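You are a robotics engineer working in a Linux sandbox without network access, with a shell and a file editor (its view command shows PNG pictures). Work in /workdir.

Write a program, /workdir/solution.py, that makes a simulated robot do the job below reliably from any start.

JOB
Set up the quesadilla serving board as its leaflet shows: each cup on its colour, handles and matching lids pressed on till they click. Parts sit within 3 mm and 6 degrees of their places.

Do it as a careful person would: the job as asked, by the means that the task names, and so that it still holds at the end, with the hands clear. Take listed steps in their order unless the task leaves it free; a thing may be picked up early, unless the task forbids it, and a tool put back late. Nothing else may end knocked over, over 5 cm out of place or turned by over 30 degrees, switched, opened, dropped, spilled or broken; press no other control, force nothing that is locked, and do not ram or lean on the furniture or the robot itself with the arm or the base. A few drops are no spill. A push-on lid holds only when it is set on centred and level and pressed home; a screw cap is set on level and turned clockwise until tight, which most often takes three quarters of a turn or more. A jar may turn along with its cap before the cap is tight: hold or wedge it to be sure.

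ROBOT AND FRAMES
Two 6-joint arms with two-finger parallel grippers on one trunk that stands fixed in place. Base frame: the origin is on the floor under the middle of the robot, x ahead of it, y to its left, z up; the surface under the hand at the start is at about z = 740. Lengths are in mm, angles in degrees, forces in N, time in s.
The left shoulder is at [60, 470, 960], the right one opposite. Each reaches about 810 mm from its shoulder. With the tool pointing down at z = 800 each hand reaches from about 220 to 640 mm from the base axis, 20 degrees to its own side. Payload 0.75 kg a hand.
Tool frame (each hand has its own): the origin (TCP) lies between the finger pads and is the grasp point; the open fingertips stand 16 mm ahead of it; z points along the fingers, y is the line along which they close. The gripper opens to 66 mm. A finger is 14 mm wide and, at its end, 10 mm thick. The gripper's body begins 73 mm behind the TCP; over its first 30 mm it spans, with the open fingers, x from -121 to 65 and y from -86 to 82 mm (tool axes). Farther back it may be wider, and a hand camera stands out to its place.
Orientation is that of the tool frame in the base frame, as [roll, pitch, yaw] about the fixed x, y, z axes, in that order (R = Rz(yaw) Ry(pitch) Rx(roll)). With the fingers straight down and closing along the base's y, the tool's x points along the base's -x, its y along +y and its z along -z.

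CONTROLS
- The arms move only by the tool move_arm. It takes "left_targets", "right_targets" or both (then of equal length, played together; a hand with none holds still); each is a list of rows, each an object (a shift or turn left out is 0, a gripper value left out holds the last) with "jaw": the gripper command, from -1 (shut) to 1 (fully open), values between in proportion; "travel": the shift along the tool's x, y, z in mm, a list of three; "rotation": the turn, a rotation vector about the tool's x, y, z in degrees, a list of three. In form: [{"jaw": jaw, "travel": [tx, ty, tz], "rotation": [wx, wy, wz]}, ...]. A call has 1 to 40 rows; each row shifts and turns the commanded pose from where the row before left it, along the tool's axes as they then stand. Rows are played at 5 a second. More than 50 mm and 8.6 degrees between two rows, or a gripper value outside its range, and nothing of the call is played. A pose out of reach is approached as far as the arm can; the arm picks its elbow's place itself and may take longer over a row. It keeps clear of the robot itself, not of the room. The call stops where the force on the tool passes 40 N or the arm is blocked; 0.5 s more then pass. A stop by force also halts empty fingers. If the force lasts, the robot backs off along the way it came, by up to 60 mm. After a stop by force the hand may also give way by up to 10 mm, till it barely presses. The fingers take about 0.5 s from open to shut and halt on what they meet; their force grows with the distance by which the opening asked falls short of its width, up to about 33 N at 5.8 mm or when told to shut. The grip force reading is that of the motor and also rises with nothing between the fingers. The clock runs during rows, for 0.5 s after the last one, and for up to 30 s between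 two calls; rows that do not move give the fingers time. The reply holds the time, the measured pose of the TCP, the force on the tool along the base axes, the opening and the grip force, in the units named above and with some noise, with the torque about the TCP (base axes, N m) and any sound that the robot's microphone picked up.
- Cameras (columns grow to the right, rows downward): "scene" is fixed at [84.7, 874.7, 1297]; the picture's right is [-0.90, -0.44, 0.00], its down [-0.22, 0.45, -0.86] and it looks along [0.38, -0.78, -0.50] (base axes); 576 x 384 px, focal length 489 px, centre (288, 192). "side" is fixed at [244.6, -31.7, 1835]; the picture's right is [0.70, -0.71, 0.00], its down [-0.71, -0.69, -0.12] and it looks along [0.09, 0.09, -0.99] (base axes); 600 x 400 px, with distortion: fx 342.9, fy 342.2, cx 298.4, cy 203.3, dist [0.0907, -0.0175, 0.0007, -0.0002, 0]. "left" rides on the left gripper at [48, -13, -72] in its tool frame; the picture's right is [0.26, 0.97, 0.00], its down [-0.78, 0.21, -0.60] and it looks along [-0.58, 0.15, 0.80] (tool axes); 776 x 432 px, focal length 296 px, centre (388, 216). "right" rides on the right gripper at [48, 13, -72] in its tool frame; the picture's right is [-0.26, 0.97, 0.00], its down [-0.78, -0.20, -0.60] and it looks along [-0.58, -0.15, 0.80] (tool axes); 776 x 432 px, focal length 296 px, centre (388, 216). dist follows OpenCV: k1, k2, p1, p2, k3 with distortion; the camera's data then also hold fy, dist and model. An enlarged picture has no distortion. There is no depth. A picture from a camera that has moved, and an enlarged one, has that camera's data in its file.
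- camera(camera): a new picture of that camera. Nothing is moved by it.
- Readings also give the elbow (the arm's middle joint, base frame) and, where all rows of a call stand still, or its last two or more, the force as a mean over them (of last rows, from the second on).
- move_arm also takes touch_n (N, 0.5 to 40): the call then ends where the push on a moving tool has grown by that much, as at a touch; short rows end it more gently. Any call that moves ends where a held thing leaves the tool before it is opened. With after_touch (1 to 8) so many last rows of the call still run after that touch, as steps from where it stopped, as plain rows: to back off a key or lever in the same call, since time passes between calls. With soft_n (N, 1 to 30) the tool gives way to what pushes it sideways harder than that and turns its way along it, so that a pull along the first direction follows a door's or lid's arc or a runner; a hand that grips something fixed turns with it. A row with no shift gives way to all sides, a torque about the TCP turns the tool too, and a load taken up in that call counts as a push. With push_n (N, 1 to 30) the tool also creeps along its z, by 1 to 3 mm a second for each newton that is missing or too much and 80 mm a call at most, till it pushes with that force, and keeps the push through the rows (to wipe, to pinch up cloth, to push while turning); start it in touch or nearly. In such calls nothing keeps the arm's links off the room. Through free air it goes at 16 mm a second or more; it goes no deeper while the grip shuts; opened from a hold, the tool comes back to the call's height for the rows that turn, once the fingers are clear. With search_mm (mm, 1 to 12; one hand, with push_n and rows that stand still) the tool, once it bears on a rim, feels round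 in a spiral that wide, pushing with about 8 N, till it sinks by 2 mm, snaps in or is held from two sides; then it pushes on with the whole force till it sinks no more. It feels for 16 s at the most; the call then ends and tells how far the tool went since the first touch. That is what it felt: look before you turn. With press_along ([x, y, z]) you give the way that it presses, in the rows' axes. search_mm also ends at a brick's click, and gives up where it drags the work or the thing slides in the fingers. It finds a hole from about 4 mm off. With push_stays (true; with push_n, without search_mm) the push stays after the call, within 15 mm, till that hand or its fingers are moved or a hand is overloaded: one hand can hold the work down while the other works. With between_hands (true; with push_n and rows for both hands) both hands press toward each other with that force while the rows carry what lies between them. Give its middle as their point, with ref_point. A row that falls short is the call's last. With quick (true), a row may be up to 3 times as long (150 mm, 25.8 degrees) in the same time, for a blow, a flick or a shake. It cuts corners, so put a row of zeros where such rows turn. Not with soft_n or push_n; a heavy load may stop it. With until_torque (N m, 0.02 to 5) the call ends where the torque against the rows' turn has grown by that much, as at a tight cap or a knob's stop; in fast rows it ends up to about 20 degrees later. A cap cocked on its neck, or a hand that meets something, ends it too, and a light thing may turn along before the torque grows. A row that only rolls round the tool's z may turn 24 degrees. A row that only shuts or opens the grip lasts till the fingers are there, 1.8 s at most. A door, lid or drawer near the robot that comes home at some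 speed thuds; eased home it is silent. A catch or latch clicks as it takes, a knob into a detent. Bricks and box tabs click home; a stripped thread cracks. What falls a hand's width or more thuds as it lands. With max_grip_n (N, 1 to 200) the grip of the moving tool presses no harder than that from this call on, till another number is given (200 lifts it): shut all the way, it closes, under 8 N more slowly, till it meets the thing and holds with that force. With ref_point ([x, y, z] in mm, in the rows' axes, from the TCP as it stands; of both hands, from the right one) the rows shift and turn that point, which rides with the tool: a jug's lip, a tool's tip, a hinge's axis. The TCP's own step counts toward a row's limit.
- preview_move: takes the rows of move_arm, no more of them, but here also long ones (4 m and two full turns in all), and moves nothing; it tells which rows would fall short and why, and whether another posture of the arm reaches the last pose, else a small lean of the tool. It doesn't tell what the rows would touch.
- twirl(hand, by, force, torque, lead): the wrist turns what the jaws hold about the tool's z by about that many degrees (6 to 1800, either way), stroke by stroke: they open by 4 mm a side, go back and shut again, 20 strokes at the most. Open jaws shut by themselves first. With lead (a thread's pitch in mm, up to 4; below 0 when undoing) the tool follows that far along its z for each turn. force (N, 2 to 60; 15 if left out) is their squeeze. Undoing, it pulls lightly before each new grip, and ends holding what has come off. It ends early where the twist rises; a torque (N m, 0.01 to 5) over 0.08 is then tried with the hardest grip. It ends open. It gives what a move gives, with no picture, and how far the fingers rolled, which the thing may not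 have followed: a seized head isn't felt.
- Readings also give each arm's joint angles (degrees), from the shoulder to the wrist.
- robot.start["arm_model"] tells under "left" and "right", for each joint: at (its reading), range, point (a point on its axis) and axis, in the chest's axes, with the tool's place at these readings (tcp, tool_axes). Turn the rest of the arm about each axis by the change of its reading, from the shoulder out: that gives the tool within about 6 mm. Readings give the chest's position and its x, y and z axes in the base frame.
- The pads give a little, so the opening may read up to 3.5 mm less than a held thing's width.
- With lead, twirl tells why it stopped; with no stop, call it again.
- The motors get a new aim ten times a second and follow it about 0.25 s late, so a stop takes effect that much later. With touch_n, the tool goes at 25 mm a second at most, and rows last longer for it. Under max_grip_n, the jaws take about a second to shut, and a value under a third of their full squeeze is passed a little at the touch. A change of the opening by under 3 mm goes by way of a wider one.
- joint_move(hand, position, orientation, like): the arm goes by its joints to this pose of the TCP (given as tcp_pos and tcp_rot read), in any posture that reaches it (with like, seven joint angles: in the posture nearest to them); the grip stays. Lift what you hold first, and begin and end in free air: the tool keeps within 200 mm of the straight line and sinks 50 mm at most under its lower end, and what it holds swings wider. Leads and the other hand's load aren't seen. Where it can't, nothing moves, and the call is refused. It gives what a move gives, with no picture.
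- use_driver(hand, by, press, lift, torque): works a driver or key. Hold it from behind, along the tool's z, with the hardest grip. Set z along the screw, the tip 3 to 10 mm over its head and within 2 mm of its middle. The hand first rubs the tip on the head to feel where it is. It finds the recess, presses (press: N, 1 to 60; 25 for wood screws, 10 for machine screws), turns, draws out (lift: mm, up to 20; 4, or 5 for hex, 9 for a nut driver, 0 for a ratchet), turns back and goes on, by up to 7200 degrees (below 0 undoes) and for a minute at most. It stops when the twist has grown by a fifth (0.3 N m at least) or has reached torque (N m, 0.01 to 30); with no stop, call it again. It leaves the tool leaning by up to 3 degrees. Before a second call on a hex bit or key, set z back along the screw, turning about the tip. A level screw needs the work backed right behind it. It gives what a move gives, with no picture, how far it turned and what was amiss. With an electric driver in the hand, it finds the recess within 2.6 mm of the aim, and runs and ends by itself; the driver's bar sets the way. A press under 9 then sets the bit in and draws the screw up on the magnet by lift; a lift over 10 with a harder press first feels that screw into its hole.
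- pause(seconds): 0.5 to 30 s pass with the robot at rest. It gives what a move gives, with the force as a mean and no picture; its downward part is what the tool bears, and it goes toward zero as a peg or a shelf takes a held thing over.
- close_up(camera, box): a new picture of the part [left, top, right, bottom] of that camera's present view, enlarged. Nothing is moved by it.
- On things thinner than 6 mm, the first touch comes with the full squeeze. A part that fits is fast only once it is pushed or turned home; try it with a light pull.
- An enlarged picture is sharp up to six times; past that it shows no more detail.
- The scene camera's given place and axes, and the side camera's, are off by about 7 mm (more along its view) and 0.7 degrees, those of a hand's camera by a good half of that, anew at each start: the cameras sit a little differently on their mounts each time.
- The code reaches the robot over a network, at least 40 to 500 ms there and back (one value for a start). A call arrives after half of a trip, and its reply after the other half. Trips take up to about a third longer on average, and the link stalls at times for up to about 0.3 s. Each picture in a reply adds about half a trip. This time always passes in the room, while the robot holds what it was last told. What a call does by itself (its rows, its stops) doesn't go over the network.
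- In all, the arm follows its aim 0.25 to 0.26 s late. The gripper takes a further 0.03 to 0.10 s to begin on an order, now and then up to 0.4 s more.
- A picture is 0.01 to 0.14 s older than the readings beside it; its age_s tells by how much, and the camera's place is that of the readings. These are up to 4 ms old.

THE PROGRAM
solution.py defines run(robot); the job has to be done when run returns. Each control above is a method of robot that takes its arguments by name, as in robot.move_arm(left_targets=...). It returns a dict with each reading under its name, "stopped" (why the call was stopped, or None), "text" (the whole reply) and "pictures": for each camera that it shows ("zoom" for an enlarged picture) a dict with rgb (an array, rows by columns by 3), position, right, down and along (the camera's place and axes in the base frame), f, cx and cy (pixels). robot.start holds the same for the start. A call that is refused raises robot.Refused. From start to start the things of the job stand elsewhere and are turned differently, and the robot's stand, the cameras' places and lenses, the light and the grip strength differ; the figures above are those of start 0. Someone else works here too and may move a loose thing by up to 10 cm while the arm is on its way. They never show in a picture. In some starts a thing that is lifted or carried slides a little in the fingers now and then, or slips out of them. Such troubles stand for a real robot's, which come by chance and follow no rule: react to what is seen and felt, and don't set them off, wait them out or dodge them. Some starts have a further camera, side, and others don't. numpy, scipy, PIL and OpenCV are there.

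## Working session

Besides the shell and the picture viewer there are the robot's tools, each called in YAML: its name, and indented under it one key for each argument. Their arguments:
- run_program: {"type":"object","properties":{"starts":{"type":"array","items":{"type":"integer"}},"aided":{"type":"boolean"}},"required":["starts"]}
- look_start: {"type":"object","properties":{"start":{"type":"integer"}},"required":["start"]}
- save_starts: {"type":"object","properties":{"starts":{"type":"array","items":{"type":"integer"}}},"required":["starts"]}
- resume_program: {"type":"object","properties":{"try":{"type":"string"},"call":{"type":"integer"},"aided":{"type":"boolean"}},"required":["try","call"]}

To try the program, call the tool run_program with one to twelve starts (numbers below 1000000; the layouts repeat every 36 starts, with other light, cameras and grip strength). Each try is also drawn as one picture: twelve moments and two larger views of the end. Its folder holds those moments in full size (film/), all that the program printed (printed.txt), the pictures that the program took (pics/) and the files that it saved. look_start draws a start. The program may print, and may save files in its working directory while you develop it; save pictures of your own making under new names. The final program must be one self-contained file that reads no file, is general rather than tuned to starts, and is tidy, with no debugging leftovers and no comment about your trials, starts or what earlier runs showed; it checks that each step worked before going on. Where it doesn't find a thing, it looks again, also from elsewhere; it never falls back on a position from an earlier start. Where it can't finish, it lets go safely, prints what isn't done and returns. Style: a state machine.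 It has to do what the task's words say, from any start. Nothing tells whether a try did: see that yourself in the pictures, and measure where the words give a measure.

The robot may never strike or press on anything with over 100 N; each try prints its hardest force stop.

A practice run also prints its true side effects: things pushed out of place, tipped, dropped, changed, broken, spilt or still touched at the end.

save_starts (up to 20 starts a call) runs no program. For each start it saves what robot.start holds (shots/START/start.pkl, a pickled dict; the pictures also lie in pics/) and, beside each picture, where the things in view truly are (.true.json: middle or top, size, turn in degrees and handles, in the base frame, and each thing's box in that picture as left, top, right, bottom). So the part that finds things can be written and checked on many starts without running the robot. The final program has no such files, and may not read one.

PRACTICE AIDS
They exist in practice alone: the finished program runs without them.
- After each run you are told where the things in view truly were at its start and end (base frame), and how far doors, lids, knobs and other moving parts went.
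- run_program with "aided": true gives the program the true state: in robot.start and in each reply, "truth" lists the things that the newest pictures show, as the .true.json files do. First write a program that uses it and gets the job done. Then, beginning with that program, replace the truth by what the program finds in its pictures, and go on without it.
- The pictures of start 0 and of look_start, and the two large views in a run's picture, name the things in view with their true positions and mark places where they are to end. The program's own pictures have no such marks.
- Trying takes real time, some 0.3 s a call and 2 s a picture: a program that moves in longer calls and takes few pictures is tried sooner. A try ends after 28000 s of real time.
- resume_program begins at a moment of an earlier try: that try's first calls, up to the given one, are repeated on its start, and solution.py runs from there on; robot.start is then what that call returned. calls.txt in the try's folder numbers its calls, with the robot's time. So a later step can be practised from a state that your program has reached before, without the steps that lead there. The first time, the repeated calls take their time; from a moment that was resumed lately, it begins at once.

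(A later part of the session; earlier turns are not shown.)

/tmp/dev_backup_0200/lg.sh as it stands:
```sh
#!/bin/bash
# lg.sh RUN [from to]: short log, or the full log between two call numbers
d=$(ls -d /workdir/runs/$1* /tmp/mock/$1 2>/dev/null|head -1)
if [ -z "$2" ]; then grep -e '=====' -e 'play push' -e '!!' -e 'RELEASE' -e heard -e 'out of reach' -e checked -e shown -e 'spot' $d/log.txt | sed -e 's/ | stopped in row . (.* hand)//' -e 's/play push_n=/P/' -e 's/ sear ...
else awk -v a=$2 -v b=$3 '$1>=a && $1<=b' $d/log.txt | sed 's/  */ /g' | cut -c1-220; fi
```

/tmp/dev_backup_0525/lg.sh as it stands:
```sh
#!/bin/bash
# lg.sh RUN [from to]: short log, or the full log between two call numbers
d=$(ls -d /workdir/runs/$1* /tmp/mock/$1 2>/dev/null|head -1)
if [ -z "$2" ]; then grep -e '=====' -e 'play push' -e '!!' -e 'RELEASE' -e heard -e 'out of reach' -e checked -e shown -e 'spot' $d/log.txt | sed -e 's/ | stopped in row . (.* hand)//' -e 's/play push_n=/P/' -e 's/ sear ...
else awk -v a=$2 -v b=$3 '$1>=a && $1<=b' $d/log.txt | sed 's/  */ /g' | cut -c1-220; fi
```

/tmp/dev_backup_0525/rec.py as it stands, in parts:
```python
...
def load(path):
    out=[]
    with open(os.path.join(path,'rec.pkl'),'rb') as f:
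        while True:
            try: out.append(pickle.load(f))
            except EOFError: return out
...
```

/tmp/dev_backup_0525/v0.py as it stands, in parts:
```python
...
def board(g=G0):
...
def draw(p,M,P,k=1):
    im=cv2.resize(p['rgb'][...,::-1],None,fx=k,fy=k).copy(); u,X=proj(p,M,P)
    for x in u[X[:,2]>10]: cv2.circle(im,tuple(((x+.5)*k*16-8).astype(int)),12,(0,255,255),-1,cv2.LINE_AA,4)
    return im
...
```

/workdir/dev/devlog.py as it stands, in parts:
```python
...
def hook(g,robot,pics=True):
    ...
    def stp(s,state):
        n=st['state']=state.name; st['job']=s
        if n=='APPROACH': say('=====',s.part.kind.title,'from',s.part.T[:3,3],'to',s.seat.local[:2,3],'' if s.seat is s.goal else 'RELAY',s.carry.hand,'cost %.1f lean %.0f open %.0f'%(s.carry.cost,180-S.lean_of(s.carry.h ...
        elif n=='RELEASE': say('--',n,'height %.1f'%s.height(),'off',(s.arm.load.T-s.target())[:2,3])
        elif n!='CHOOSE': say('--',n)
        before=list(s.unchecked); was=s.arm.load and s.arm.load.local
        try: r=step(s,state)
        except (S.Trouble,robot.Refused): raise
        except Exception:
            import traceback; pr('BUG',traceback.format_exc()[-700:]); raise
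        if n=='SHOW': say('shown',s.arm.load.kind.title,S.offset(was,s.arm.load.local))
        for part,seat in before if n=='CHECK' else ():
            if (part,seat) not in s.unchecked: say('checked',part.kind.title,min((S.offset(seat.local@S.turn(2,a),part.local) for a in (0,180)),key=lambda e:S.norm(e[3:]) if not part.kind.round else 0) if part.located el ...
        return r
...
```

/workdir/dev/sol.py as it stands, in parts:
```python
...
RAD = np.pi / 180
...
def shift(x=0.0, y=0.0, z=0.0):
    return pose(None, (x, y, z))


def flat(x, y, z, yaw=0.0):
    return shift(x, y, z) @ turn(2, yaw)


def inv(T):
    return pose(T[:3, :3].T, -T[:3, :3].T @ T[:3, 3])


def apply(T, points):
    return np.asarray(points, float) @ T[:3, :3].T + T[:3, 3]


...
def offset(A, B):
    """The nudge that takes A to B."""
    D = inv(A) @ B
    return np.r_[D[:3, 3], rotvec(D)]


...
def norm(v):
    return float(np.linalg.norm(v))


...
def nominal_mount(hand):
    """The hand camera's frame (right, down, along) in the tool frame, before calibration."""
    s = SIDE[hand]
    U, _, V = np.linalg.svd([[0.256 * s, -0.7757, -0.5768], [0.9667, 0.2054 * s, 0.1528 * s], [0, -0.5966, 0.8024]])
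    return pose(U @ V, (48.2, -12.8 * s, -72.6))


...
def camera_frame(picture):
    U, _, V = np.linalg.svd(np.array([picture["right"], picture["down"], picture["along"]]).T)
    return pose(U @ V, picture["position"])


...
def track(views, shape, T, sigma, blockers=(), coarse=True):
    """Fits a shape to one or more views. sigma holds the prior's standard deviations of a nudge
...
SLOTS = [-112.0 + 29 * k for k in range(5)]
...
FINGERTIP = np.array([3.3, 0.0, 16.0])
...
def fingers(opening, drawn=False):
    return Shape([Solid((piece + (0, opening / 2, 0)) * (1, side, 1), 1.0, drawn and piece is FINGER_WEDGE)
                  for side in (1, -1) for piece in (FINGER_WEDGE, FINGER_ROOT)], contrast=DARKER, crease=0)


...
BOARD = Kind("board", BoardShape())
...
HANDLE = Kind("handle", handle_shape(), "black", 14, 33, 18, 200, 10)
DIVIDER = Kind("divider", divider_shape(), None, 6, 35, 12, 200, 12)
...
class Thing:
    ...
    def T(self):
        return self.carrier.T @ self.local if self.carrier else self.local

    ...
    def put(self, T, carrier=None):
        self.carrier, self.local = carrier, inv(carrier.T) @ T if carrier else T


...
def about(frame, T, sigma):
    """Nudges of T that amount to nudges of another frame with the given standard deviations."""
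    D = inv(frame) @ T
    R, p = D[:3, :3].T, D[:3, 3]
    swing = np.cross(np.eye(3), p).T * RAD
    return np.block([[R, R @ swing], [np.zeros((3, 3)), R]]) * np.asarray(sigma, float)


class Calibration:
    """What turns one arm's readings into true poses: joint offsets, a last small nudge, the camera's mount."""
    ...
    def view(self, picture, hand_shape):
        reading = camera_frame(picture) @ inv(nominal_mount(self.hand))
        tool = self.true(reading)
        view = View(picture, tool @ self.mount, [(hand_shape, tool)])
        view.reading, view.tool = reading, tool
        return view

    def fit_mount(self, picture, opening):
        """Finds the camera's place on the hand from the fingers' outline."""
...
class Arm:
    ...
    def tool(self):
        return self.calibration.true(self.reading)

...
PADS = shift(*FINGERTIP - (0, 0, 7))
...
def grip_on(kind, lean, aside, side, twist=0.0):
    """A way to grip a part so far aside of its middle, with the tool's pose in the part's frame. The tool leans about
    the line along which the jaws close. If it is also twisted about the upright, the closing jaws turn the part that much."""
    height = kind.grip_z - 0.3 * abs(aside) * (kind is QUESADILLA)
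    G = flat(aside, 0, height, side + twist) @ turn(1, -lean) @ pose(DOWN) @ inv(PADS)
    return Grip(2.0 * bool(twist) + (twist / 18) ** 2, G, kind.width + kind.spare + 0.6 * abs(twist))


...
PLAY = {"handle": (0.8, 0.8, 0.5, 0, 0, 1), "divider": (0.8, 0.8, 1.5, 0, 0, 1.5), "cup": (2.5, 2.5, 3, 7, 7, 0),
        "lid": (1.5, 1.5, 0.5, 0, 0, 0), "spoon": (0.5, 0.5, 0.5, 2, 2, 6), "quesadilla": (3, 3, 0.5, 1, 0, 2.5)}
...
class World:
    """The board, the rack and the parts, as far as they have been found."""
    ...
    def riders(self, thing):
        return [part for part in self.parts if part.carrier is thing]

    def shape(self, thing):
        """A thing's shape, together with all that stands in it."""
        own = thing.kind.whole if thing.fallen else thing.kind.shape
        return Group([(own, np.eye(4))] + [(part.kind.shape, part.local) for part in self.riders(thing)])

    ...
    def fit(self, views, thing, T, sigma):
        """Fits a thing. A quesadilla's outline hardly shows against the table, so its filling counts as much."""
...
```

View /tmp/m.png

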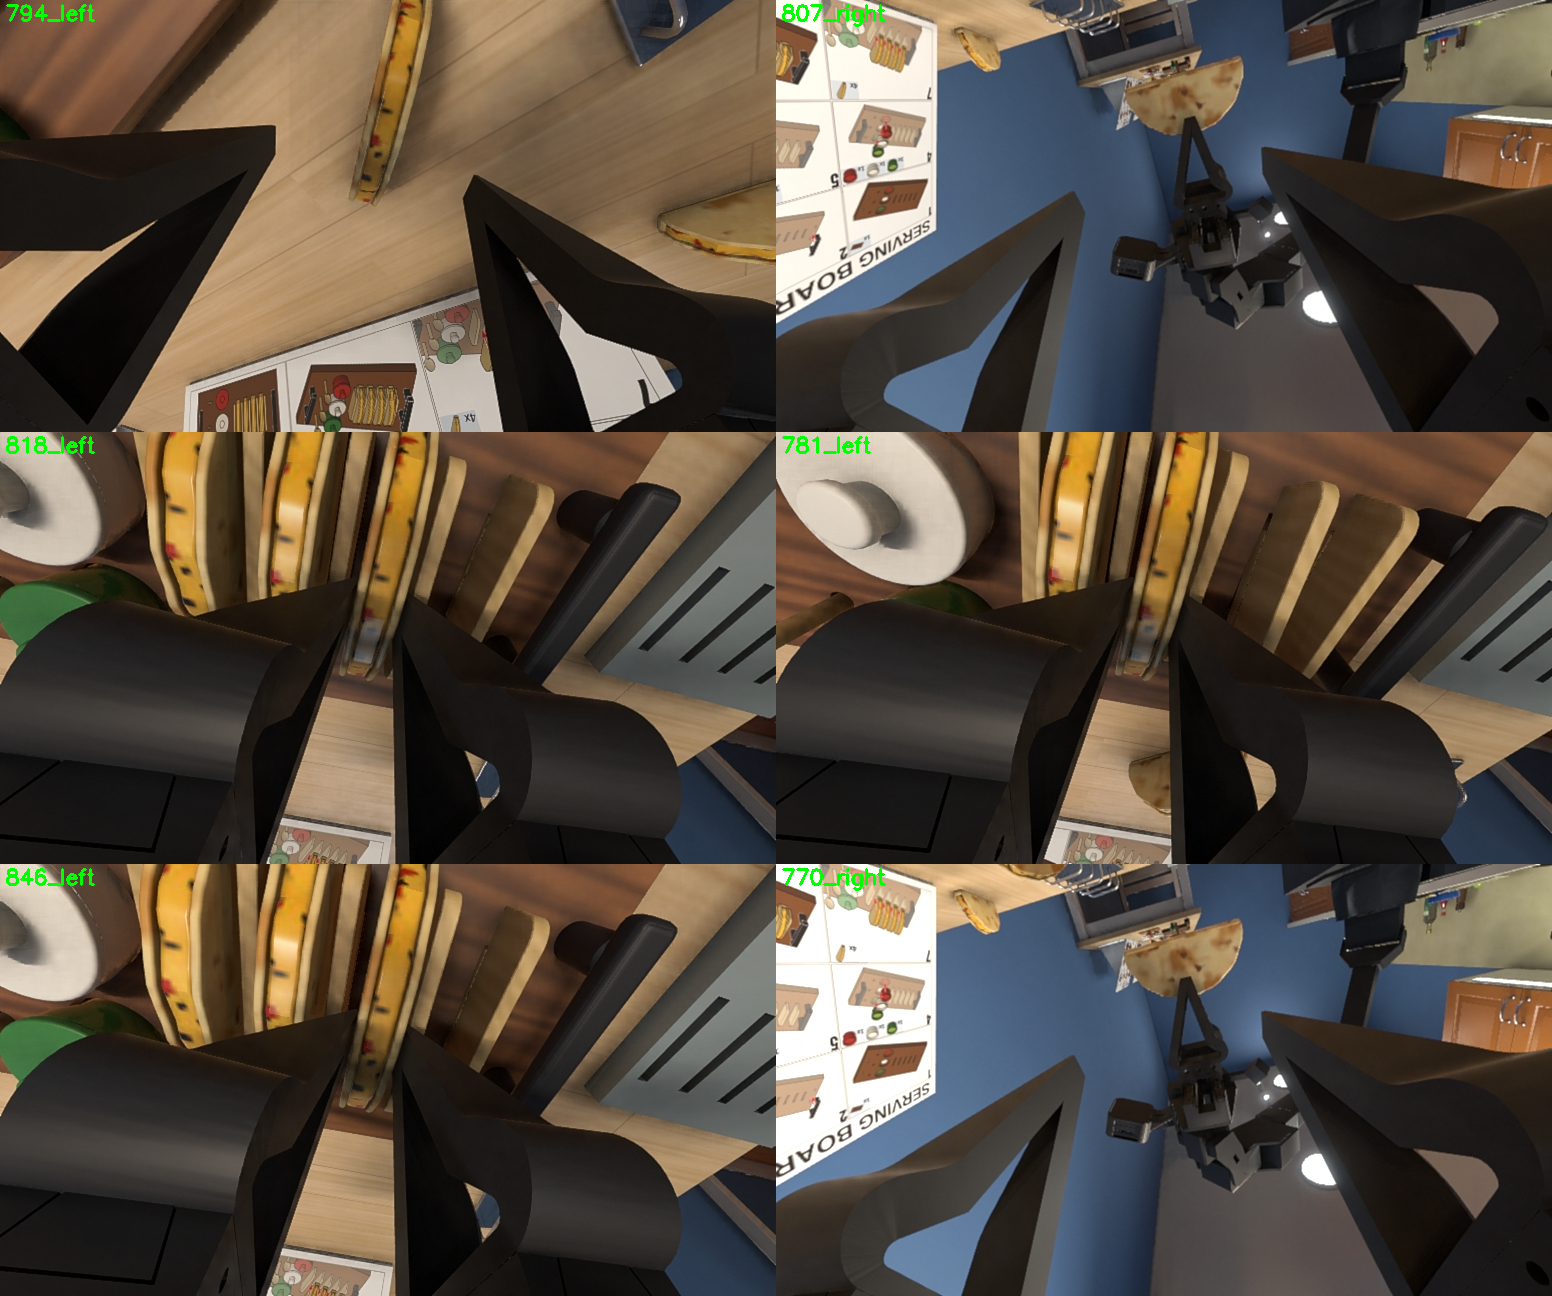

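```bash
cd /workdir/dev; cat > t33.py <<'EOF'
from sol import *; import json
np.set_printoptions(suppress=True,precision=1,linewidth=200)
d='/workdir/runs/038_start60/pics/'
for n in (744,781,818,846,872,900,923,947,966,1009,1033,1056,1080,1099,1138,1167,1197,1241):
    j=json.load(open(d+'%d_left.json'%n)); T=camera_frame(j)@inv(nominal_mount('left'))
    print(n,T[:3,3],'z axis',T[:3,2]*57.3,'y axis',T[:3,1]*57.3,'tip',apply(T,FINGERTIP))
EOF
python t33.py; grep -e "===== quesadilla" -e "shown ques" /workdir/runs/037_start97/log.txt; bash lg.sh 037_start97 772 792 | cut -c1-170; for s in /workdir/runs/037*; do grep -B3 "RELEASE height" $s/log.txt | grep -e "op 1[234]\.[0-9]" -A1 | grep -A1 "8[012][0-9]\.[0-9]\] err" | grep -B1 RELEASE | grep -v '^--' | paste - - | sed 's/  */ /g' | cut -c1-150 | tail -4; done
```

```text
744 [392.6  65.2 814.5] z axis [  1.7   0.6 -57.3] y axis [-1.7 57.3  0.5] tip [389.8  65.3 798.4]
781 [392.1  92.9 819.5] z axis [  1.9   0.8 -57.3] y axis [-1.4 57.3  0.7] tip [389.3  93.  803.4]
818 [389.6 123.1 822.7] z axis [  2.2   0.4 -57.3] y axis [-1.3 57.3  0.4] tip [386.9 123.2 806.6]
846 [388.5 124.2 822.3] z axis [  2.5   0.5 -57.2] y axis [-0.8 57.3  0.5] tip [385.9 124.2 806.2]
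872 [387.9 124.2 822.4] z axis [  2.6   0.5 -57.2] y axis [-1.4 57.3  0.5] tip [385.4 124.3 806.3]
900 [388.6 151.6 823. ] z axis [  2.1   0.3 -57.3] y axis [-1.  57.3  0.3] tip [385.9 151.6 806.9]
923 [387.9 154.2 822.7] z axis [  2.    0.7 -57.3] y axis [-1.  57.3  0.7] tip [385.2 154.3 806.6]
947 [388.2 152.6 822.6] z axis [  2.3   0.4 -57.3] y axis [-1.5 57.3  0.3] tip [385.5 152.6 806.5]
966 [310.4 131.8 828.2] z axis [  2.8  -0.2 -57.2] y axis [57.2  1.3  2.8] tip [311.1 135.  812.2]
1009 [390.3 124.5 822.9] z axis [  2.4   0.4 -57.2] y axis [-1.1 57.3  0.4] tip [387.7 124.6 806.7]
1033 [389.7 123.4 822.7] z axis [  2.7   0.5 -57.2] y axis [-1.2 57.3  0.4] tip [387.2 123.4 806.5]
1056 [388.4 123.4 822.3] z axis [  2.5   0.3 -57.2] y axis [-1.4 57.3  0.2] tip [385.8 123.4 806.2]
1080 [389.6 153.2 822.9] z axis [  2.6   0.6 -57.2] y axis [-1.  57.3  0.6] tip [387.1 153.3 806.8]
1099 [311.6 132.4 828.7] z axis [  2.5  -0.5 -57.2] y axis [57.2  1.2  2.5] tip [312.2 135.6 812.7]
1138 [387.9 152.9 822.8] z axis [  2.3   0.6 -57.2] y axis [-1.3 57.3  0.5] tip [385.3 152.9 806.6]
1167 [388.8 150.  822.9] z axis [  2.2   0.4 -57.3] y axis [-1.3 57.3  0.4] tip [386.1 150.1 806.8]
1197 [390.4 152.9 822.5] z axis [ -3.    0.5 -57.2] y axis [-1.3 57.3  0.6] tip [386.3 152.9 806.7]
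1241 [387.6 153.3 819.9] z axis [  2.    0.6 -57.3] y axis [-1.2 57.3  0.6] tip [384.8 153.4 803.8]
636 ===== quesadilla from [507.6 435.6 741.0] to [-10.5   0.0]  left cost 1.9 lean 0 open 25
663 ===== quesadilla from [507.1 439.8 743.1] to [-10.5   0.0]  left cost 1.9 lean 0 open 25
680 shown quesadilla [-1.4  0.1 -0.9 -0.2 -0.2  0.0]
699 ===== quesadilla from [611.6 309.6 741.9] to [-39.5   0.0]  left cost 2.9 lean 8 open 25
716 shown quesadilla [-0.5 -0.4  1.0 -0.0  0.0 -0.1]
735 ===== quesadilla from [614.8 181.1 740.3] to [-68.5   0.0]  left cost 8.1 lean 24 open 32
753 shown quesadilla [ 0.5 -0.2  0.5 -0.4 -0.3  0.4]
772 ===== quesadilla from [701.5 347.9 740.3] to [-97.5   0.0]  left cost 15.3 lean 24 open 47
790 shown quesadilla [ 0.8  0.1 -0.4  0.2 -1.2 -0.2]
821 shown quesadilla [-0.2  0.1  0.0 -0.1 -0.1 -0.2]
852 shown quesadilla [-0.0  0.1 -0.1  0.1  0.2  0.0]
883 shown quesadilla [-0.1 -0.3 -0.1 -0.2 -0.1  0.1]
900 ===== quesadilla from [379.3 150.3 764.3] to [-97.5   0.0]  left cost 2.7 lean 0 open 25
917 shown quesadilla [ 0.6 -0.1 -0.5  0.1  0.4 -0.1]
772 fit 296 board sup 0.67 seen 530 share 0.66 d [-0.2 0.2 -0.0 0.0 0.1 0.1] at [455.1 68.6 764.0]
772 fit 297 quesadilla sup 0.91 seen 412 share 1.00 d [ 1.4 -0.2 0.1 -0.1 0.0 -0.0] at [453.4 136.9 764.1]
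772 fit 298 quesadilla sup 0.91 seen 412 share 1.00 d [ 1.5 -0.2 0.3 -0.2 0.0 -0.0] at [453.4 136.9 764.3]
772 checked quesadilla [ 1.4 -0.2 0.1 -0.1 0.0 -0.0] ok 
772 ===== quesadilla from [701.5 347.9 740.3] to [-97.5 0.0] left cost 15.3 lean 24 open 47
773 move l 28 [701.8 347.6 869.1] err [-0.2 -0.8 0.8] 0.3 Fz -0.2 op 66.1 
774 fit 299 quesadilla sup 0.81 seen 204 share 1.00 d [-0.5 -0.2 -1.2 0.1 -0.0 -0.9] at [701.8 347.5 740.8]
775 move l 4 [692.2 357.6 822.2] err [ 0.0 -0.0 -2.3] 0.2 Fz -2.8 op 66.1 
776 fit 300 quesadilla sup 0.80 seen 403 share 1.00 d [-0.3 -0.0 -1.4 0.1 -0.0 -0.1] at [701.8 347.2 740.6]
776 -- GRASP
777 play max_grip_n=200 [693.8 353.8 810.9] op 46.9 grip 0.1 F [-11.1 1.8 1.2] 
777 move l 3 [695.1 354.4 810.8] err [-1.2 -0.6 0.2] 0.2 Fz 1.2 op 46.9 
778 move l 4 [697.3 352.1 796.4] err [ 0.1 -0.0 0.5] 0.2 Fz 2.3 op 46.9 
779 move l 3 [697.3 352.1 791.4] err [0.1 0.1 0.8] 0.3 Fz 1.9 op 46.9 
780 play max_grip_n=15 [695.9 352.6 787.2] op 13.1 grip 14.2 F [-2.4 0.2 -0.8] 
781 move l 3 [695.9 352.6 795.2] err [-0.1 0.1 -2.1] 0.6 Fz -3.4 op 13.1 
782 move l 5 [695.9 352.6 832.2] err [-1.5 0.2 -4.6] 0.8 Fz -3.5 op 13.1 
782 -- SHOW
784 move l 59 [412.0 90.0 929.6] err [ 0.4 -0.7 -1.0] 0.1 Fz -1.9 op 13.1 
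786 move r 1 [ 340.5 -502.0 1032.6] err [ 0.7 -1.1 1.5] 0.5 Fz -2.9 op 66.2 
788 move r 25 [ 433.5 -108.8 937.1] err [-0.5 -0.5 0.8] 0.5 Fz 1.1 op 66.2 
790 move r 25 [ 340.0 -500.0 1030.0] err [ 0.1 -0.1 2.2] 0.4 Fz -2.7 op 66.2 
790 fingers sup 0.94 seen 118 [ 1.8 0.1 -1.8 -0.0 0.2 -0.2]
790 fit 301 quesadilla sup 0.70 seen 255 share 0.76 d [ 0.8 0.1 -0.4 0.2 -1.2 -0.2] at [419.9 88.9 881.7]
790 fit 302 quesadilla sup 0.71 seen 253 share 0.76 d [-9.5 0.1 1.0 0.2 13.5 -0.2] at [419.9 88.9 881.6]
790 fit 303 quesadilla sup 0.70 seen 256 share 0.77 d [ 11.2 0.0 0.9 0.2 -16.0 -0.2] at [419.9 89.0 881.7]
790 fit 304 quesadilla sup 0.65 seen 256 share 0.77 d [-19.2 0.2 5.3 0.2 17.7 -0.3] at [419.9 88.8 881.7]
790 fit 305 quesadilla sup 0.64 seen 248 share 0.73 d [ 21.1 -0.1 4.6 0.1 -13.2 -0.1] at [419.8 89.0 881.6]
790 shown quesadilla [ 0.8 0.1 -0.4 0.2 -1.2 -0.2]
790 -- ALIGN
791 move l 1 [411.6 88.8 931.3] err [-0.5 -1.3 19.6] 2.3 Fz -1.1 op 13.1 
822 move r 2 [437.6 -91.3 818.2] err [ 0.2 -0.7 -0.6] 0.3 Fz 1.6 op 13.5 	822 -- RELEASE height 0.4 off [ 0.2 -0.8]
876 move l 1 [360.6 -48.9 819.2] err [0.4 0.4 0.1] 0.2 Fz 0.9 op 13.5 	876 -- RELEASE height -0.7 off [0.5 0.6]
933 move r 1 [436.3 -33.1 822.2] err [-0.4 0.1 -0.2] 0.3 Fz 2.3 op 13.6 	933 -- RELEASE height -0.3 off [-0.5 -0.2]
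1017 move r 2 [436.1 -62.4 817.2] err [ 0.0 0.3 -0.4] 0.2 Fz 4.5 op 13.2 	1017 -- RELEASE height 0.7 off [-0.1 0.4]
694 move l 2 [453.8 78.3 820.6] err [ 0.8 -0.1 1.2] 0.2 Fz 1.9 op 13.7 	694 -- RELEASE height 2.2 off [ 0.6 -0.0]
731 move l 1 [454.3 107.2 816.8] err [ 0.0 -0.2 -0.6] 0.6 Fz 1.4 op 13.3 	731 -- RELEASE height 0.4 off [-0.1 -0.2]
767 move l 2 [450.2 135.6 819.3] err [ 0.3 0.6 -0.3] 0.3 Fz 1.2 op 13.5 	767 -- RELEASE height 0.7 off [0.5 0.7]
803 move l 2 [448.1 164.7 818.9] err [-0.2 -0.7 -0.0] 0.4 Fz 1.7 op 13.2 	803 -- RELEASE height 1.0 off [ 0.0 -1.0]
573 move l 1 [378.2 43.4 813.8] err [-1.2 -0.8 0.2] 0.3 Fz 3.4 op 13.0 	573 -- RELEASE height -0.6 off [-1.4 -0.8]
609 move l 1 [374.8 72.5 817.4] err [ 0.4 0.7 -0.4] 0.4 Fz 1.2 op 13.5 	609 -- RELEASE height 0.6 off [0.5 0.8]
645 move l 2 [367.5 100.7 820.6] err [-0.0 0.7 -0.7] 0.2 Fz 1.1 op 13.3 	645 -- RELEASE height 0.3 off [-0.1 0.7]
686 move l 1 [356.8 129.2 815.2] err [-0.4 0.5 -0.4] 0.3 Fz 0.2 op 13.5 	686 -- RELEASE height 0.3 off [-0.4 0.5]
584 move l 1 [385.7 -17.0 815.8] err [0.1 0.1 1.6] 0.1 Fz 1.6 op 13.2 	584 -- RELEASE height 2.6 off [0.2 0.1]
623 move l 2 [383.3 11.7 817.2] err [-0.3 -0.1 0.3] 0.4 Fz 1.7 op 13.3 	623 -- RELEASE height -0.9 off [-0.5 0.1]
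660 move l 1 [380.2 69.5 818.4] err [ 0.1 0.4 -0.5] 0.1 Fz 0.8 op 13.5 	660 -- RELEASE height 0.5 off [0.1 0.4]
702 move r 2 [380.5 40.4 816.1] err [-0.7 0.2 -0.5] 0.6 Fz 3.7 op 13.5 	702 -- RELEASE height -0.8 off [-0.9 -0.1]
923 move r 2 [437.7 -90.0 819.0] err [ 0.3 -0.1 -0.2] 0.1 Fz 1.9 op 13.2 	923 -- RELEASE height 0.8 off [ 0.2 -0.1]
961 move l 1 [362.5 -49.0 818.5] err [ 0.1 -0.2 -0.2] 0.3 Fz 0.7 op 13.5 	961 -- RELEASE height 0.8 off [-0.2 -0.1]
1000 move r 1 [437.4 -31.6 818.7] err [ 0.5 0.0 -0.7] 0.1 Fz 1.2 op 13.3 	1000 -- RELEASE height 0.3 off [0.5 0.0]
1066 move r 3 [428.4 -61.6 818.8] err [ 0.3 -0.0 0.4] 0.2 Fz 0.5 op 13.5 	1066 -- RELEASE height 1.4 off [0.2 0.0]
699 move l 2 [396.4 -31.2 819.2] err [-0.3 0.8 1.0] 0.6 Fz -0.3 op 13.9 	699 -- RELEASE height 2.0 off [-0.5 1.2]
735 move l 1 [405.3 -3.2 820.9] err [-0.6 -0.4 0.2] 0.1 Fz 2.1 op 13.5 	735 -- RELEASE height 1.2 off [-0.6 -0.5]
772 move r 2 [330.4 15.9 820.0] err [-0.6 -0.4 0.6] 0.2 Fz 2.2 op 13.3 	772 -- RELEASE height 1.6 off [-0.5 -0.3]
811 move l 2 [405.3 25.8 818.4] err [-0.6 0.2 -0.7] 0.2 Fz 0.5 op 13.6 	811 -- RELEASE height 0.3 off [-0.4 0.2]
587 move l 1 [409.3 112.4 817.2] err [-0.6 -0.1 -1.3] 0.2 Fz -0.2 op 13.4 	587 -- RELEASE height -0.7 off [-0.8 -0.1]
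624 move l 1 [408.5 141.6 816.4] err [ 0.2 -0.8 -0.1] 0.3 Fz 0.4 op 13.5 	624 -- RELEASE height 0.6 off [ 0.2 -0.9]
660 move l 2 [409.1 170.3 820.6] err [0.6 0.0 0.1] 0.4 Fz 0.9 op 13.7 	660 -- RELEASE height 1.1 off [ 0.8 -0.0]
699 move l 1 [404.7 170.6 819.0] err [-0.3 0.5 -0.3] 0.1 Fz 1.2 op 13.3 	699 -- RELEASE height 0.7 off [-0.4 0.6]
727 move l 2 [454.6 108.6 816.8] err [-0.6 -0.4 -1.4] 0.2 Fz 1.8 op 13.4 	727 -- RELEASE height -0.4 off [-0.4 -0.4]
764 move l 1 [451.1 137.3 818.1] err [ 0.4 -0.4 -0.4] 0.2 Fz 1.9 op 13.5 	764 -- RELEASE height 0.6 off [ 0.5 -0.4]
892 move l 2 [379.5 142.6 812.5] err [-0.2 -0.1 0.1] 0.3 Fz 0.9 op 13.1 	892 -- RELEASE height 1.1 off [-0.1 -0.0]
930 move l 1 [452.1 166.4 818.1] err [-0.6 0.7 -0.2] 0.2 Fz -0.2 op 13.4 	930 -- RELEASE height -0.4 off [-0.7 0.7]
```

```bash
cd /workdir/runs/038_start60/pics; python - <<'EOF'
import cv2,numpy as np
n=[733,770,807,834,959,998,1092,1126,1185,1230]
ims=[cv2.putText(cv2.resize(cv2.imread('%d_right.png'%f)[40:170,340:490],None,fx=2,fy=2,interpolation=cv2.INTER_CUBIC),str(f),(5,20),0,.7,(0,255,0),2) for f in n]
cv2.imwrite('/tmp/m.png',np.vstack([np.hstack(ims[i:i+5]) for i in (0,5)]))
EOF
```

```text
(no output)
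```

View /tmp/m.png

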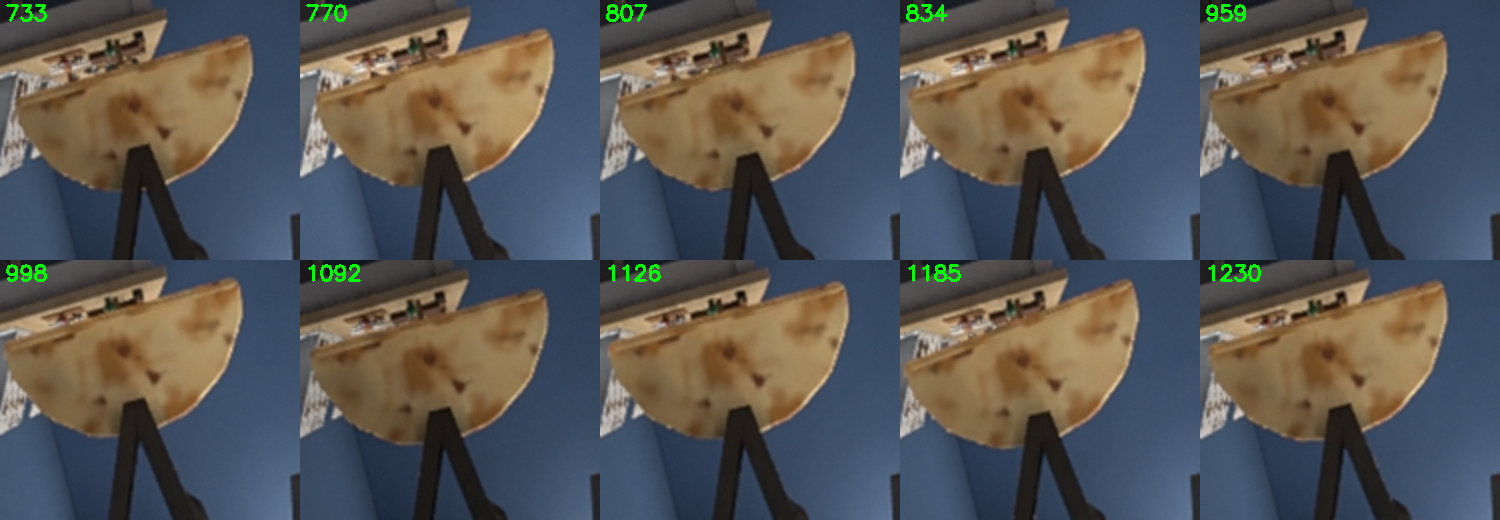

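```bash
cd /workdir/runs/038_start60; python - <<'EOF'
import glob,re,cv2,numpy as np,json
fs=sorted(glob.glob('pics/*.png'),key=lambda f:int(re.findall(r'(\d+)_',f)[0]))
fs=[f for f in fs if 200<int(re.findall(r'(\d+)_',f)[0])<400]
for f in fs:
    j=json.load(open(f[:-4]+'.json')); print(f[5:-4],np.round(j['position']).astype(int).tolist(),end='; ')
n=['753_left','790_left','1214_left','1256_left']
ims=[cv2.putText(cv2.imread('pics/'+f+'.png'),f,(5,20),0,.7,(0,255,0),2) for f in n]
cv2.imwrite('/tmp/m.png',np.vstack([np.hstack(ims[i:i+2]) for i in (0,2)]))
EOF
```

```text
203_left [331, 36, 869]; 211_left [457, 98, 1008]; 216_right [419, -191, 904]; 221_left [350, 37, 956]; 224_left [350, 35, 894]; 233_left [356, 38, 940]; 237_left [327, 303, 932]; 240_left [327, 304, 894]; 248_left [338, 63, 946]; 250_left [338, 66, 886]; 258_left [338, 67, 863]; 264_left [338, 69, 938]; 268_left [326, 333, 933]; 270_left [325, 335, 893]; 279_left [337, 93, 947]; 281_left [338, 95, 888]; 289_left [336, 95, 864]; 295_left [335, 97, 938]; 299_left [345, 396, 937]; 301_left [338, 394, 897]; 310_left [344, 123, 952]; 312_left [347, 124, 893]; 320_left [349, 127, 877]; 325_left [353, 128, 949]; 329_left [325, 366, 932]; 331_left [326, 365, 893]; 339_left [334, 151, 950]; 342_left [333, 153, 890]; 349_left [333, 153, 864]; 355_left [337, 150, 936]; 362_right [503, -264, 906]; 364_right [506, -264, 870]; 373_right [288, -40, 933]; 375_right [288, -37, 873]; 386_right [288, -37, 926]; 390_right [364, -235, 908]; 392_right [364, -232, 872]; 
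```

View /tmp/m.png

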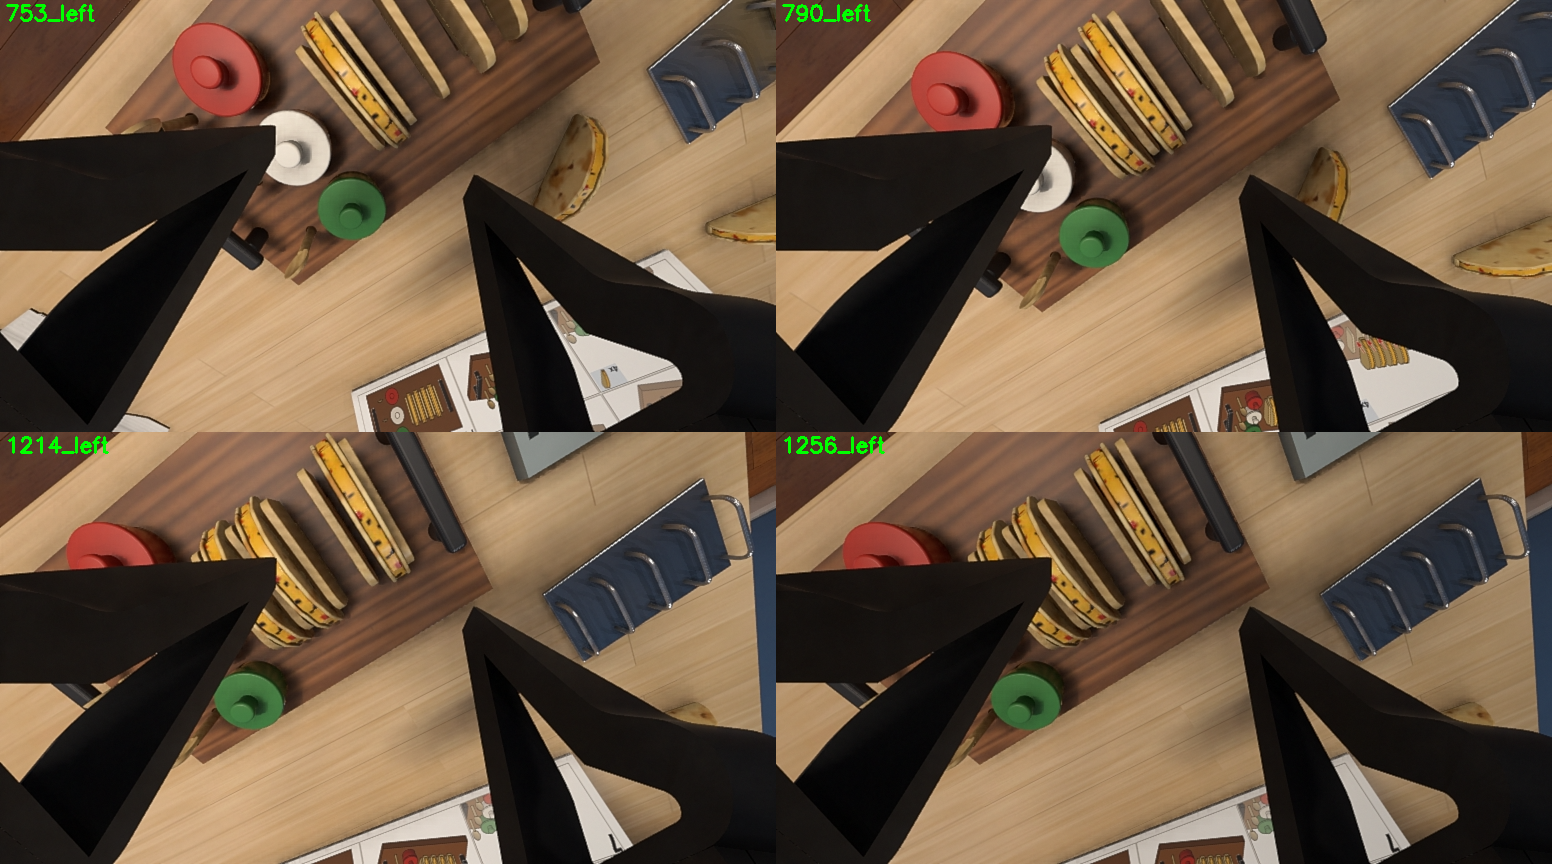

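```bash
cd /workdir/dev; cat > t34.py <<'EOF'
from sol import *; import json, dbg, sol as S
np.set_printoptions(suppress=True,precision=1,linewidth=200)
d='/workdir/runs/038_start60/pics/'
def pic(n,h='left'):
    j=json.load(open(d+'%d_%s.json'%(n,h))); j['rgb']=cv2.imread(d+'%d_%s.png'%(n,h))[...,::-1].copy(); return j
C=Calibration('left'); print(C.fit_mount(pic(325),66))
B=flat(388,59,764,-87); ims=[]
for n,k in ((264,3),(295,2),(325,1),(355,0),(355,1)):
    v=C.view(pic(n),fingers(66)); W=World(); W.board.put(B)
    ds=[p for p in W.parts if p.kind is DIVIDER]
    for i in range(5):
        if i>=k or n==355: ds[i].carrier,ds[i].local=W.board,flat(SLOTS[i],0,-12,90)
    for p,u in zip([p for p in W.parts if p.kind is HANDLE],(-143,143)): p.carrier,p.local=W.board,flat(u,0,0,90)
    f=track([v],BOARD.shape,B,about(v.tool,B,[6,6,6,2,2,2]),[(p.kind.shape,p.T) for p in W.riders(W.board)]); v.frame=B@inv(f.T)@v.frame
    v.blockers=[(fingers(66),v.frame@inv(C.mount))]; v.tool=v.frame@inv(C.mount)
    print(n,'board %.2f'%f.support)
    p=ds[k]
    for name,T,sg in (('narrow',p.T,np.array(PLAY['divider'])),('wide',p.T,3*np.array(PLAY['divider'])),('raised',shift(z=12)@p.T,np.array([2.5,2.5,0.5,0,0,3]))):
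        f=W.fit([v],p,T,sg); print('   ',name,'%.2f'%f.support,round(f.seen),offset(p.T,f.T))
        if n==325: ims.append(dbg.draw(S,v,[(p.kind.shape,f.T,[])]))
ims.append(cv2.imread(d+'320_left.png'))
cv2.imwrite('/tmp/m.png',np.vstack([np.hstack(ims[i:i+2]) for i in (0,2)]))
EOF
python t34.py; sed -n 300,325p /workdir/runs/038_start60/calls.txt | tr '\n' ';'
```

```text
True
264 board 0.84
    narrow 0.96 86 [-0.5  0.1 -1.3  0.   0.   0.1]
    wide 0.98 86 [-0.3  0.1 -2.8  0.   0.   0.1]
    raised 0.78 89 [-0.  -0.1 11.9  0.   0.   0.1]
295 board 0.82
    narrow 0.96 84 [-0.4 -0.2 -1.3  0.   0.  -0.1]
    wide 0.98 83 [ 0.1 -0.2 -2.8  0.   0.  -0.1]
    raised 0.75 104 [ 0.  -0.5 11.9  0.   0.   0. ]
325 board 0.84
    narrow 0.95 88 [0.3 0.9 1.3 0.  0.  0.7]
    wide 0.96 88 [0.9 0.8 7.8 0.  0.  0.7]
    raised 0.91 88 [ 0.8  0.7 11.9  0.   0.   0.7]
355 board 0.86
    narrow 0.90 82 [-0.4  1.1 -1.4  0.   0.   0.1]
    wide 0.92 83 [ 0.2  1.3 -3.3  0.   0.   0.1]
    raised 0.61 105 [ 0.3  0.2 12.   0.   0.   0.1]
355 board 0.86
    narrow 0.84 74 [-0.  -0.2  0.3  0.   0.  -1.2]
    wide 0.84 74 [-0.7 -0.1  0.7  0.   0.  -1.3]
    raised 0.80 90 [-0.6  1.5 11.9  0.   0.  -0.7]
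300 603.7 s camera;301 605.4 s move_arm;302 606.8 s move_arm;303 608.6 s move_arm;304 611.0 s move_arm;305 629.1 s move_arm;306 630.2 s move_arm;307 630.5 s camera;308 632.3 s move_arm;309 633.9 s move_arm;310 635.7 s move_arm;311 637.5 s move_arm;312 637.8 s camera;313 639.4 s move_arm;314 640.4 s joint_move;315 644.2 s move_arm;316 645.4 s move_arm;317 646.4 s joint_move;318 650.2 s move_arm;319 650.5 s camera;320 652.4 s move_arm;321 652.7 s camera;322 654.9 s move_arm;323 656.7 s move_arm;324 658.0 s move_arm;325 660.0 s move_arm;
```

View /tmp/m.png

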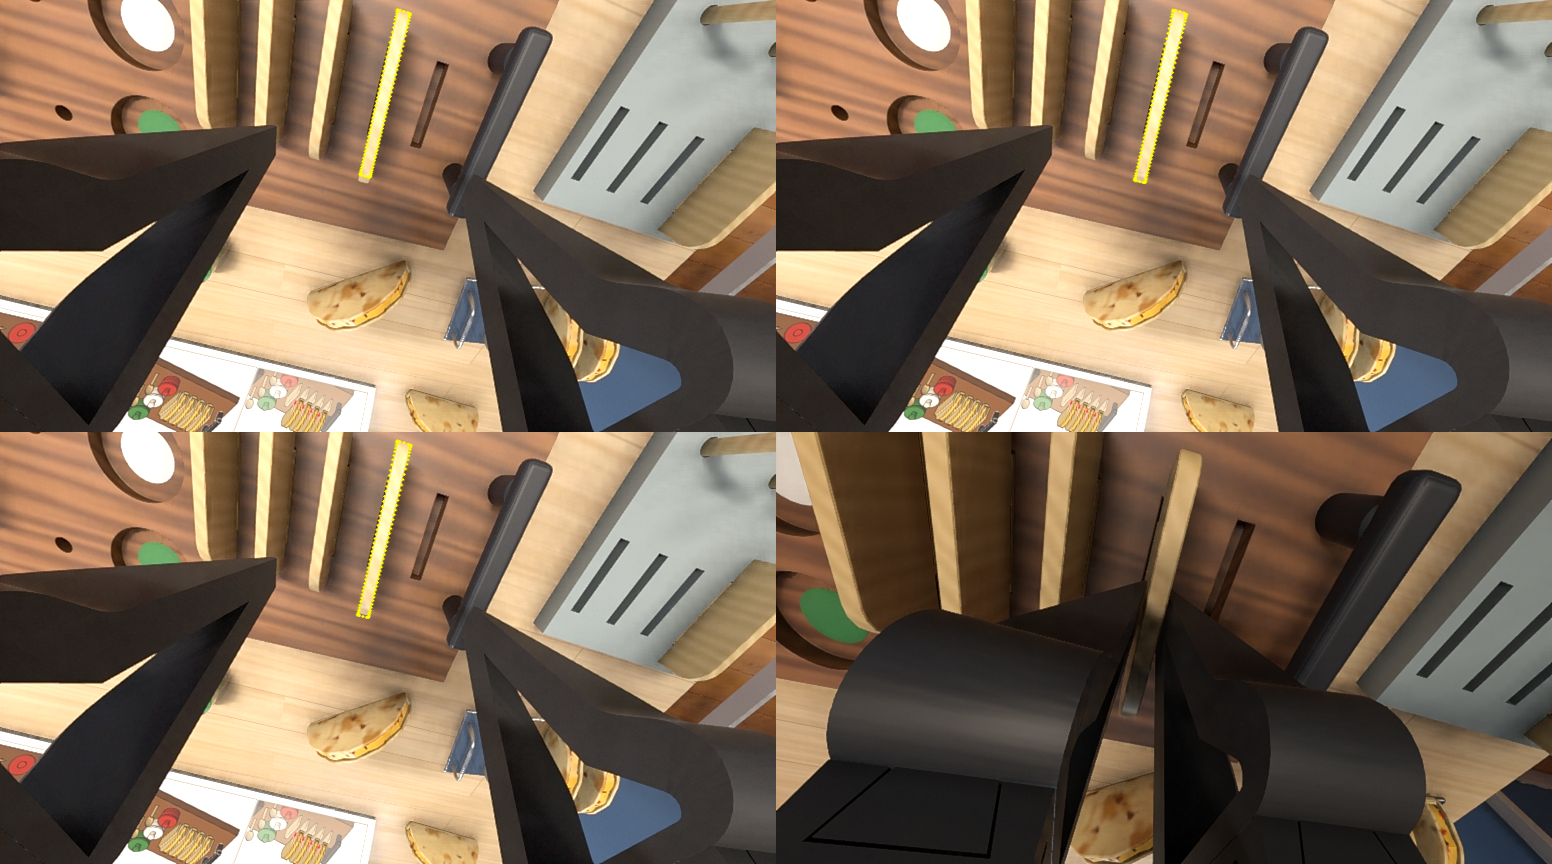

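```bash
cd /workdir/dev; cat > t35.py <<'EOF'
from sol import *; import json, dbg, sol as S, types
np.set_printoptions(suppress=True,precision=1,linewidth=200)
d='/workdir/runs/038_start60/pics/'
def pic(n,h='left'):
    j=json.load(open(d+'%d_%s.json'%(n,h))); j['rgb']=cv2.imread(d+'%d_%s.png'%(n,h))[...,::-1].copy(); return j
C=Calibration('left'); print(C.fit_mount(pic(325),66))
B=flat(388,59,764,-87); ims=[]
for seq,k in (((279,281,289),2),((310,312,320),1)):
  local=None
  for n in seq:
    v=C.view(pic(n),fingers(5)); W=World(); W.board.put(B)
    ds=[p for p in W.parts if p.kind is DIVIDER]
    for i in range(5):
        if i>k: ds[i].carrier,ds[i].local=W.board,flat(SLOTS[i],0,-12,90)
    for p,u in zip([p for p in W.parts if p.kind is HANDLE],(-143,143)): p.carrier,p.local=W.board,flat(u,0,0,90)
    f=track([v],W.shape(W.board),B,about(v.tool,B,[5,5,5,1.5,1.5,1.5])); v.frame=B@inv(f.T)@v.frame
    v.tool=v.frame@inv(C.mount); v.blockers=[(fingers(5),v.tool)]
    lean=round(np.arcsin(v.tool[0,2])/RAD/8)*8
    held=min([grip_on(DIVIDER,l,0,s).pose for l in (0,8,-8,16,-16) for s in (0,180)],key=lambda G:norm(offset(B@flat(SLOTS[k],0,-12,90)@G,v.tool)[3:]))
    local=inv(held) if local is None else local
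    print(n,'board %.2f'%f.support,'lean',lean,'tool',v.tool[:3,3],'nominal height',(v.tool@inv(held))[2,3]-752)
    p=ds[k]; pads=v.tool@PADS; T=v.tool@local; r=[]
    for slide in (1,5):
        f=W.fit([v],p,T,about(pads,T,[slide,.4,slide,.5,1.4*slide,.5])); r.append(f); print('   ',slide,'%.2f'%f.support,round(f.seen),offset(v.tool@inv(held),f.T),'height %.1f'%(f.T[2,3]-752))
        if n in (320,312): ims.append(dbg.draw(S,v,[(p.kind.shape,f.T,[])]))
    f=r[1] if r[1].support>r[0].support+.1 else r[0]; local=inv(v.tool)@f.T
cv2.imwrite('/tmp/m.png',np.vstack([np.hstack(ims[i:i+2]) for i in (0,2)]))
EOF
python t35.py
```

```text
True
279 board 0.75 lean 0 tool [388.3 112.3 878.2] nominal height 82.14946620492697
    1 0.77 94 [-1.   0.1 -0.   0.2  0.3  0.2] height 82.1
    5 0.81 83 [-1.3  0.2 -2.2  0.1  0.8  0.2] height 79.9
281 board 0.70 lean 0 tool [390.  113.3 818.3] nominal height 22.257467101511338
    1 0.78 92 [-1.2  0.5 -0.3  0.7  0.7  0.1] height 22.0
    5 0.79 91 [-1.4  0.4 -0.2  0.7  1.3  0.1] height 22.0
289 board 0.65 lean 0 tool [389.  112.9 794.5] nominal height -1.5505074862182937
    1 0.76 57 [-1.8  0.5 -1.1  0.7  1.4  0.4] height -2.7
    5 0.78 57 [-1.7  0.6 -1.5  0.7  1.6  0.4] height -3.1
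310 board 0.71 lean -8 tool [385.5 141.5 877.4] nominal height 81.87655331902124
    1 0.67 92 [-1.8  0.1 -0.3  0.2  0.2  0.1] height 81.5
    5 0.73 88 [-2.   0.2 -2.1  0.1 -0.4  0.1] height 79.7
312 board 0.61 lean -8 tool [388.9 141.9 818.2] nominal height 22.68003594771608
    1 0.75 84 [-2.5  0.6 -1.   0.8  0.7 -0.1] height 21.6
    5 0.76 77 [-3.7  0.7 -3.4  0.8  2.3 -0.1] height 19.2
320 board 0.62 lean -8 tool [391.7 143.7 802.6] nominal height 7.024572323553571
    1 0.60 75 [-1.2  1.  -1.3  1.2 -0.2  0.7] height 5.7
    5 0.75 70 [-0.1  1.2 -4.4  0.9 -2.8  0.6] height 2.6
```

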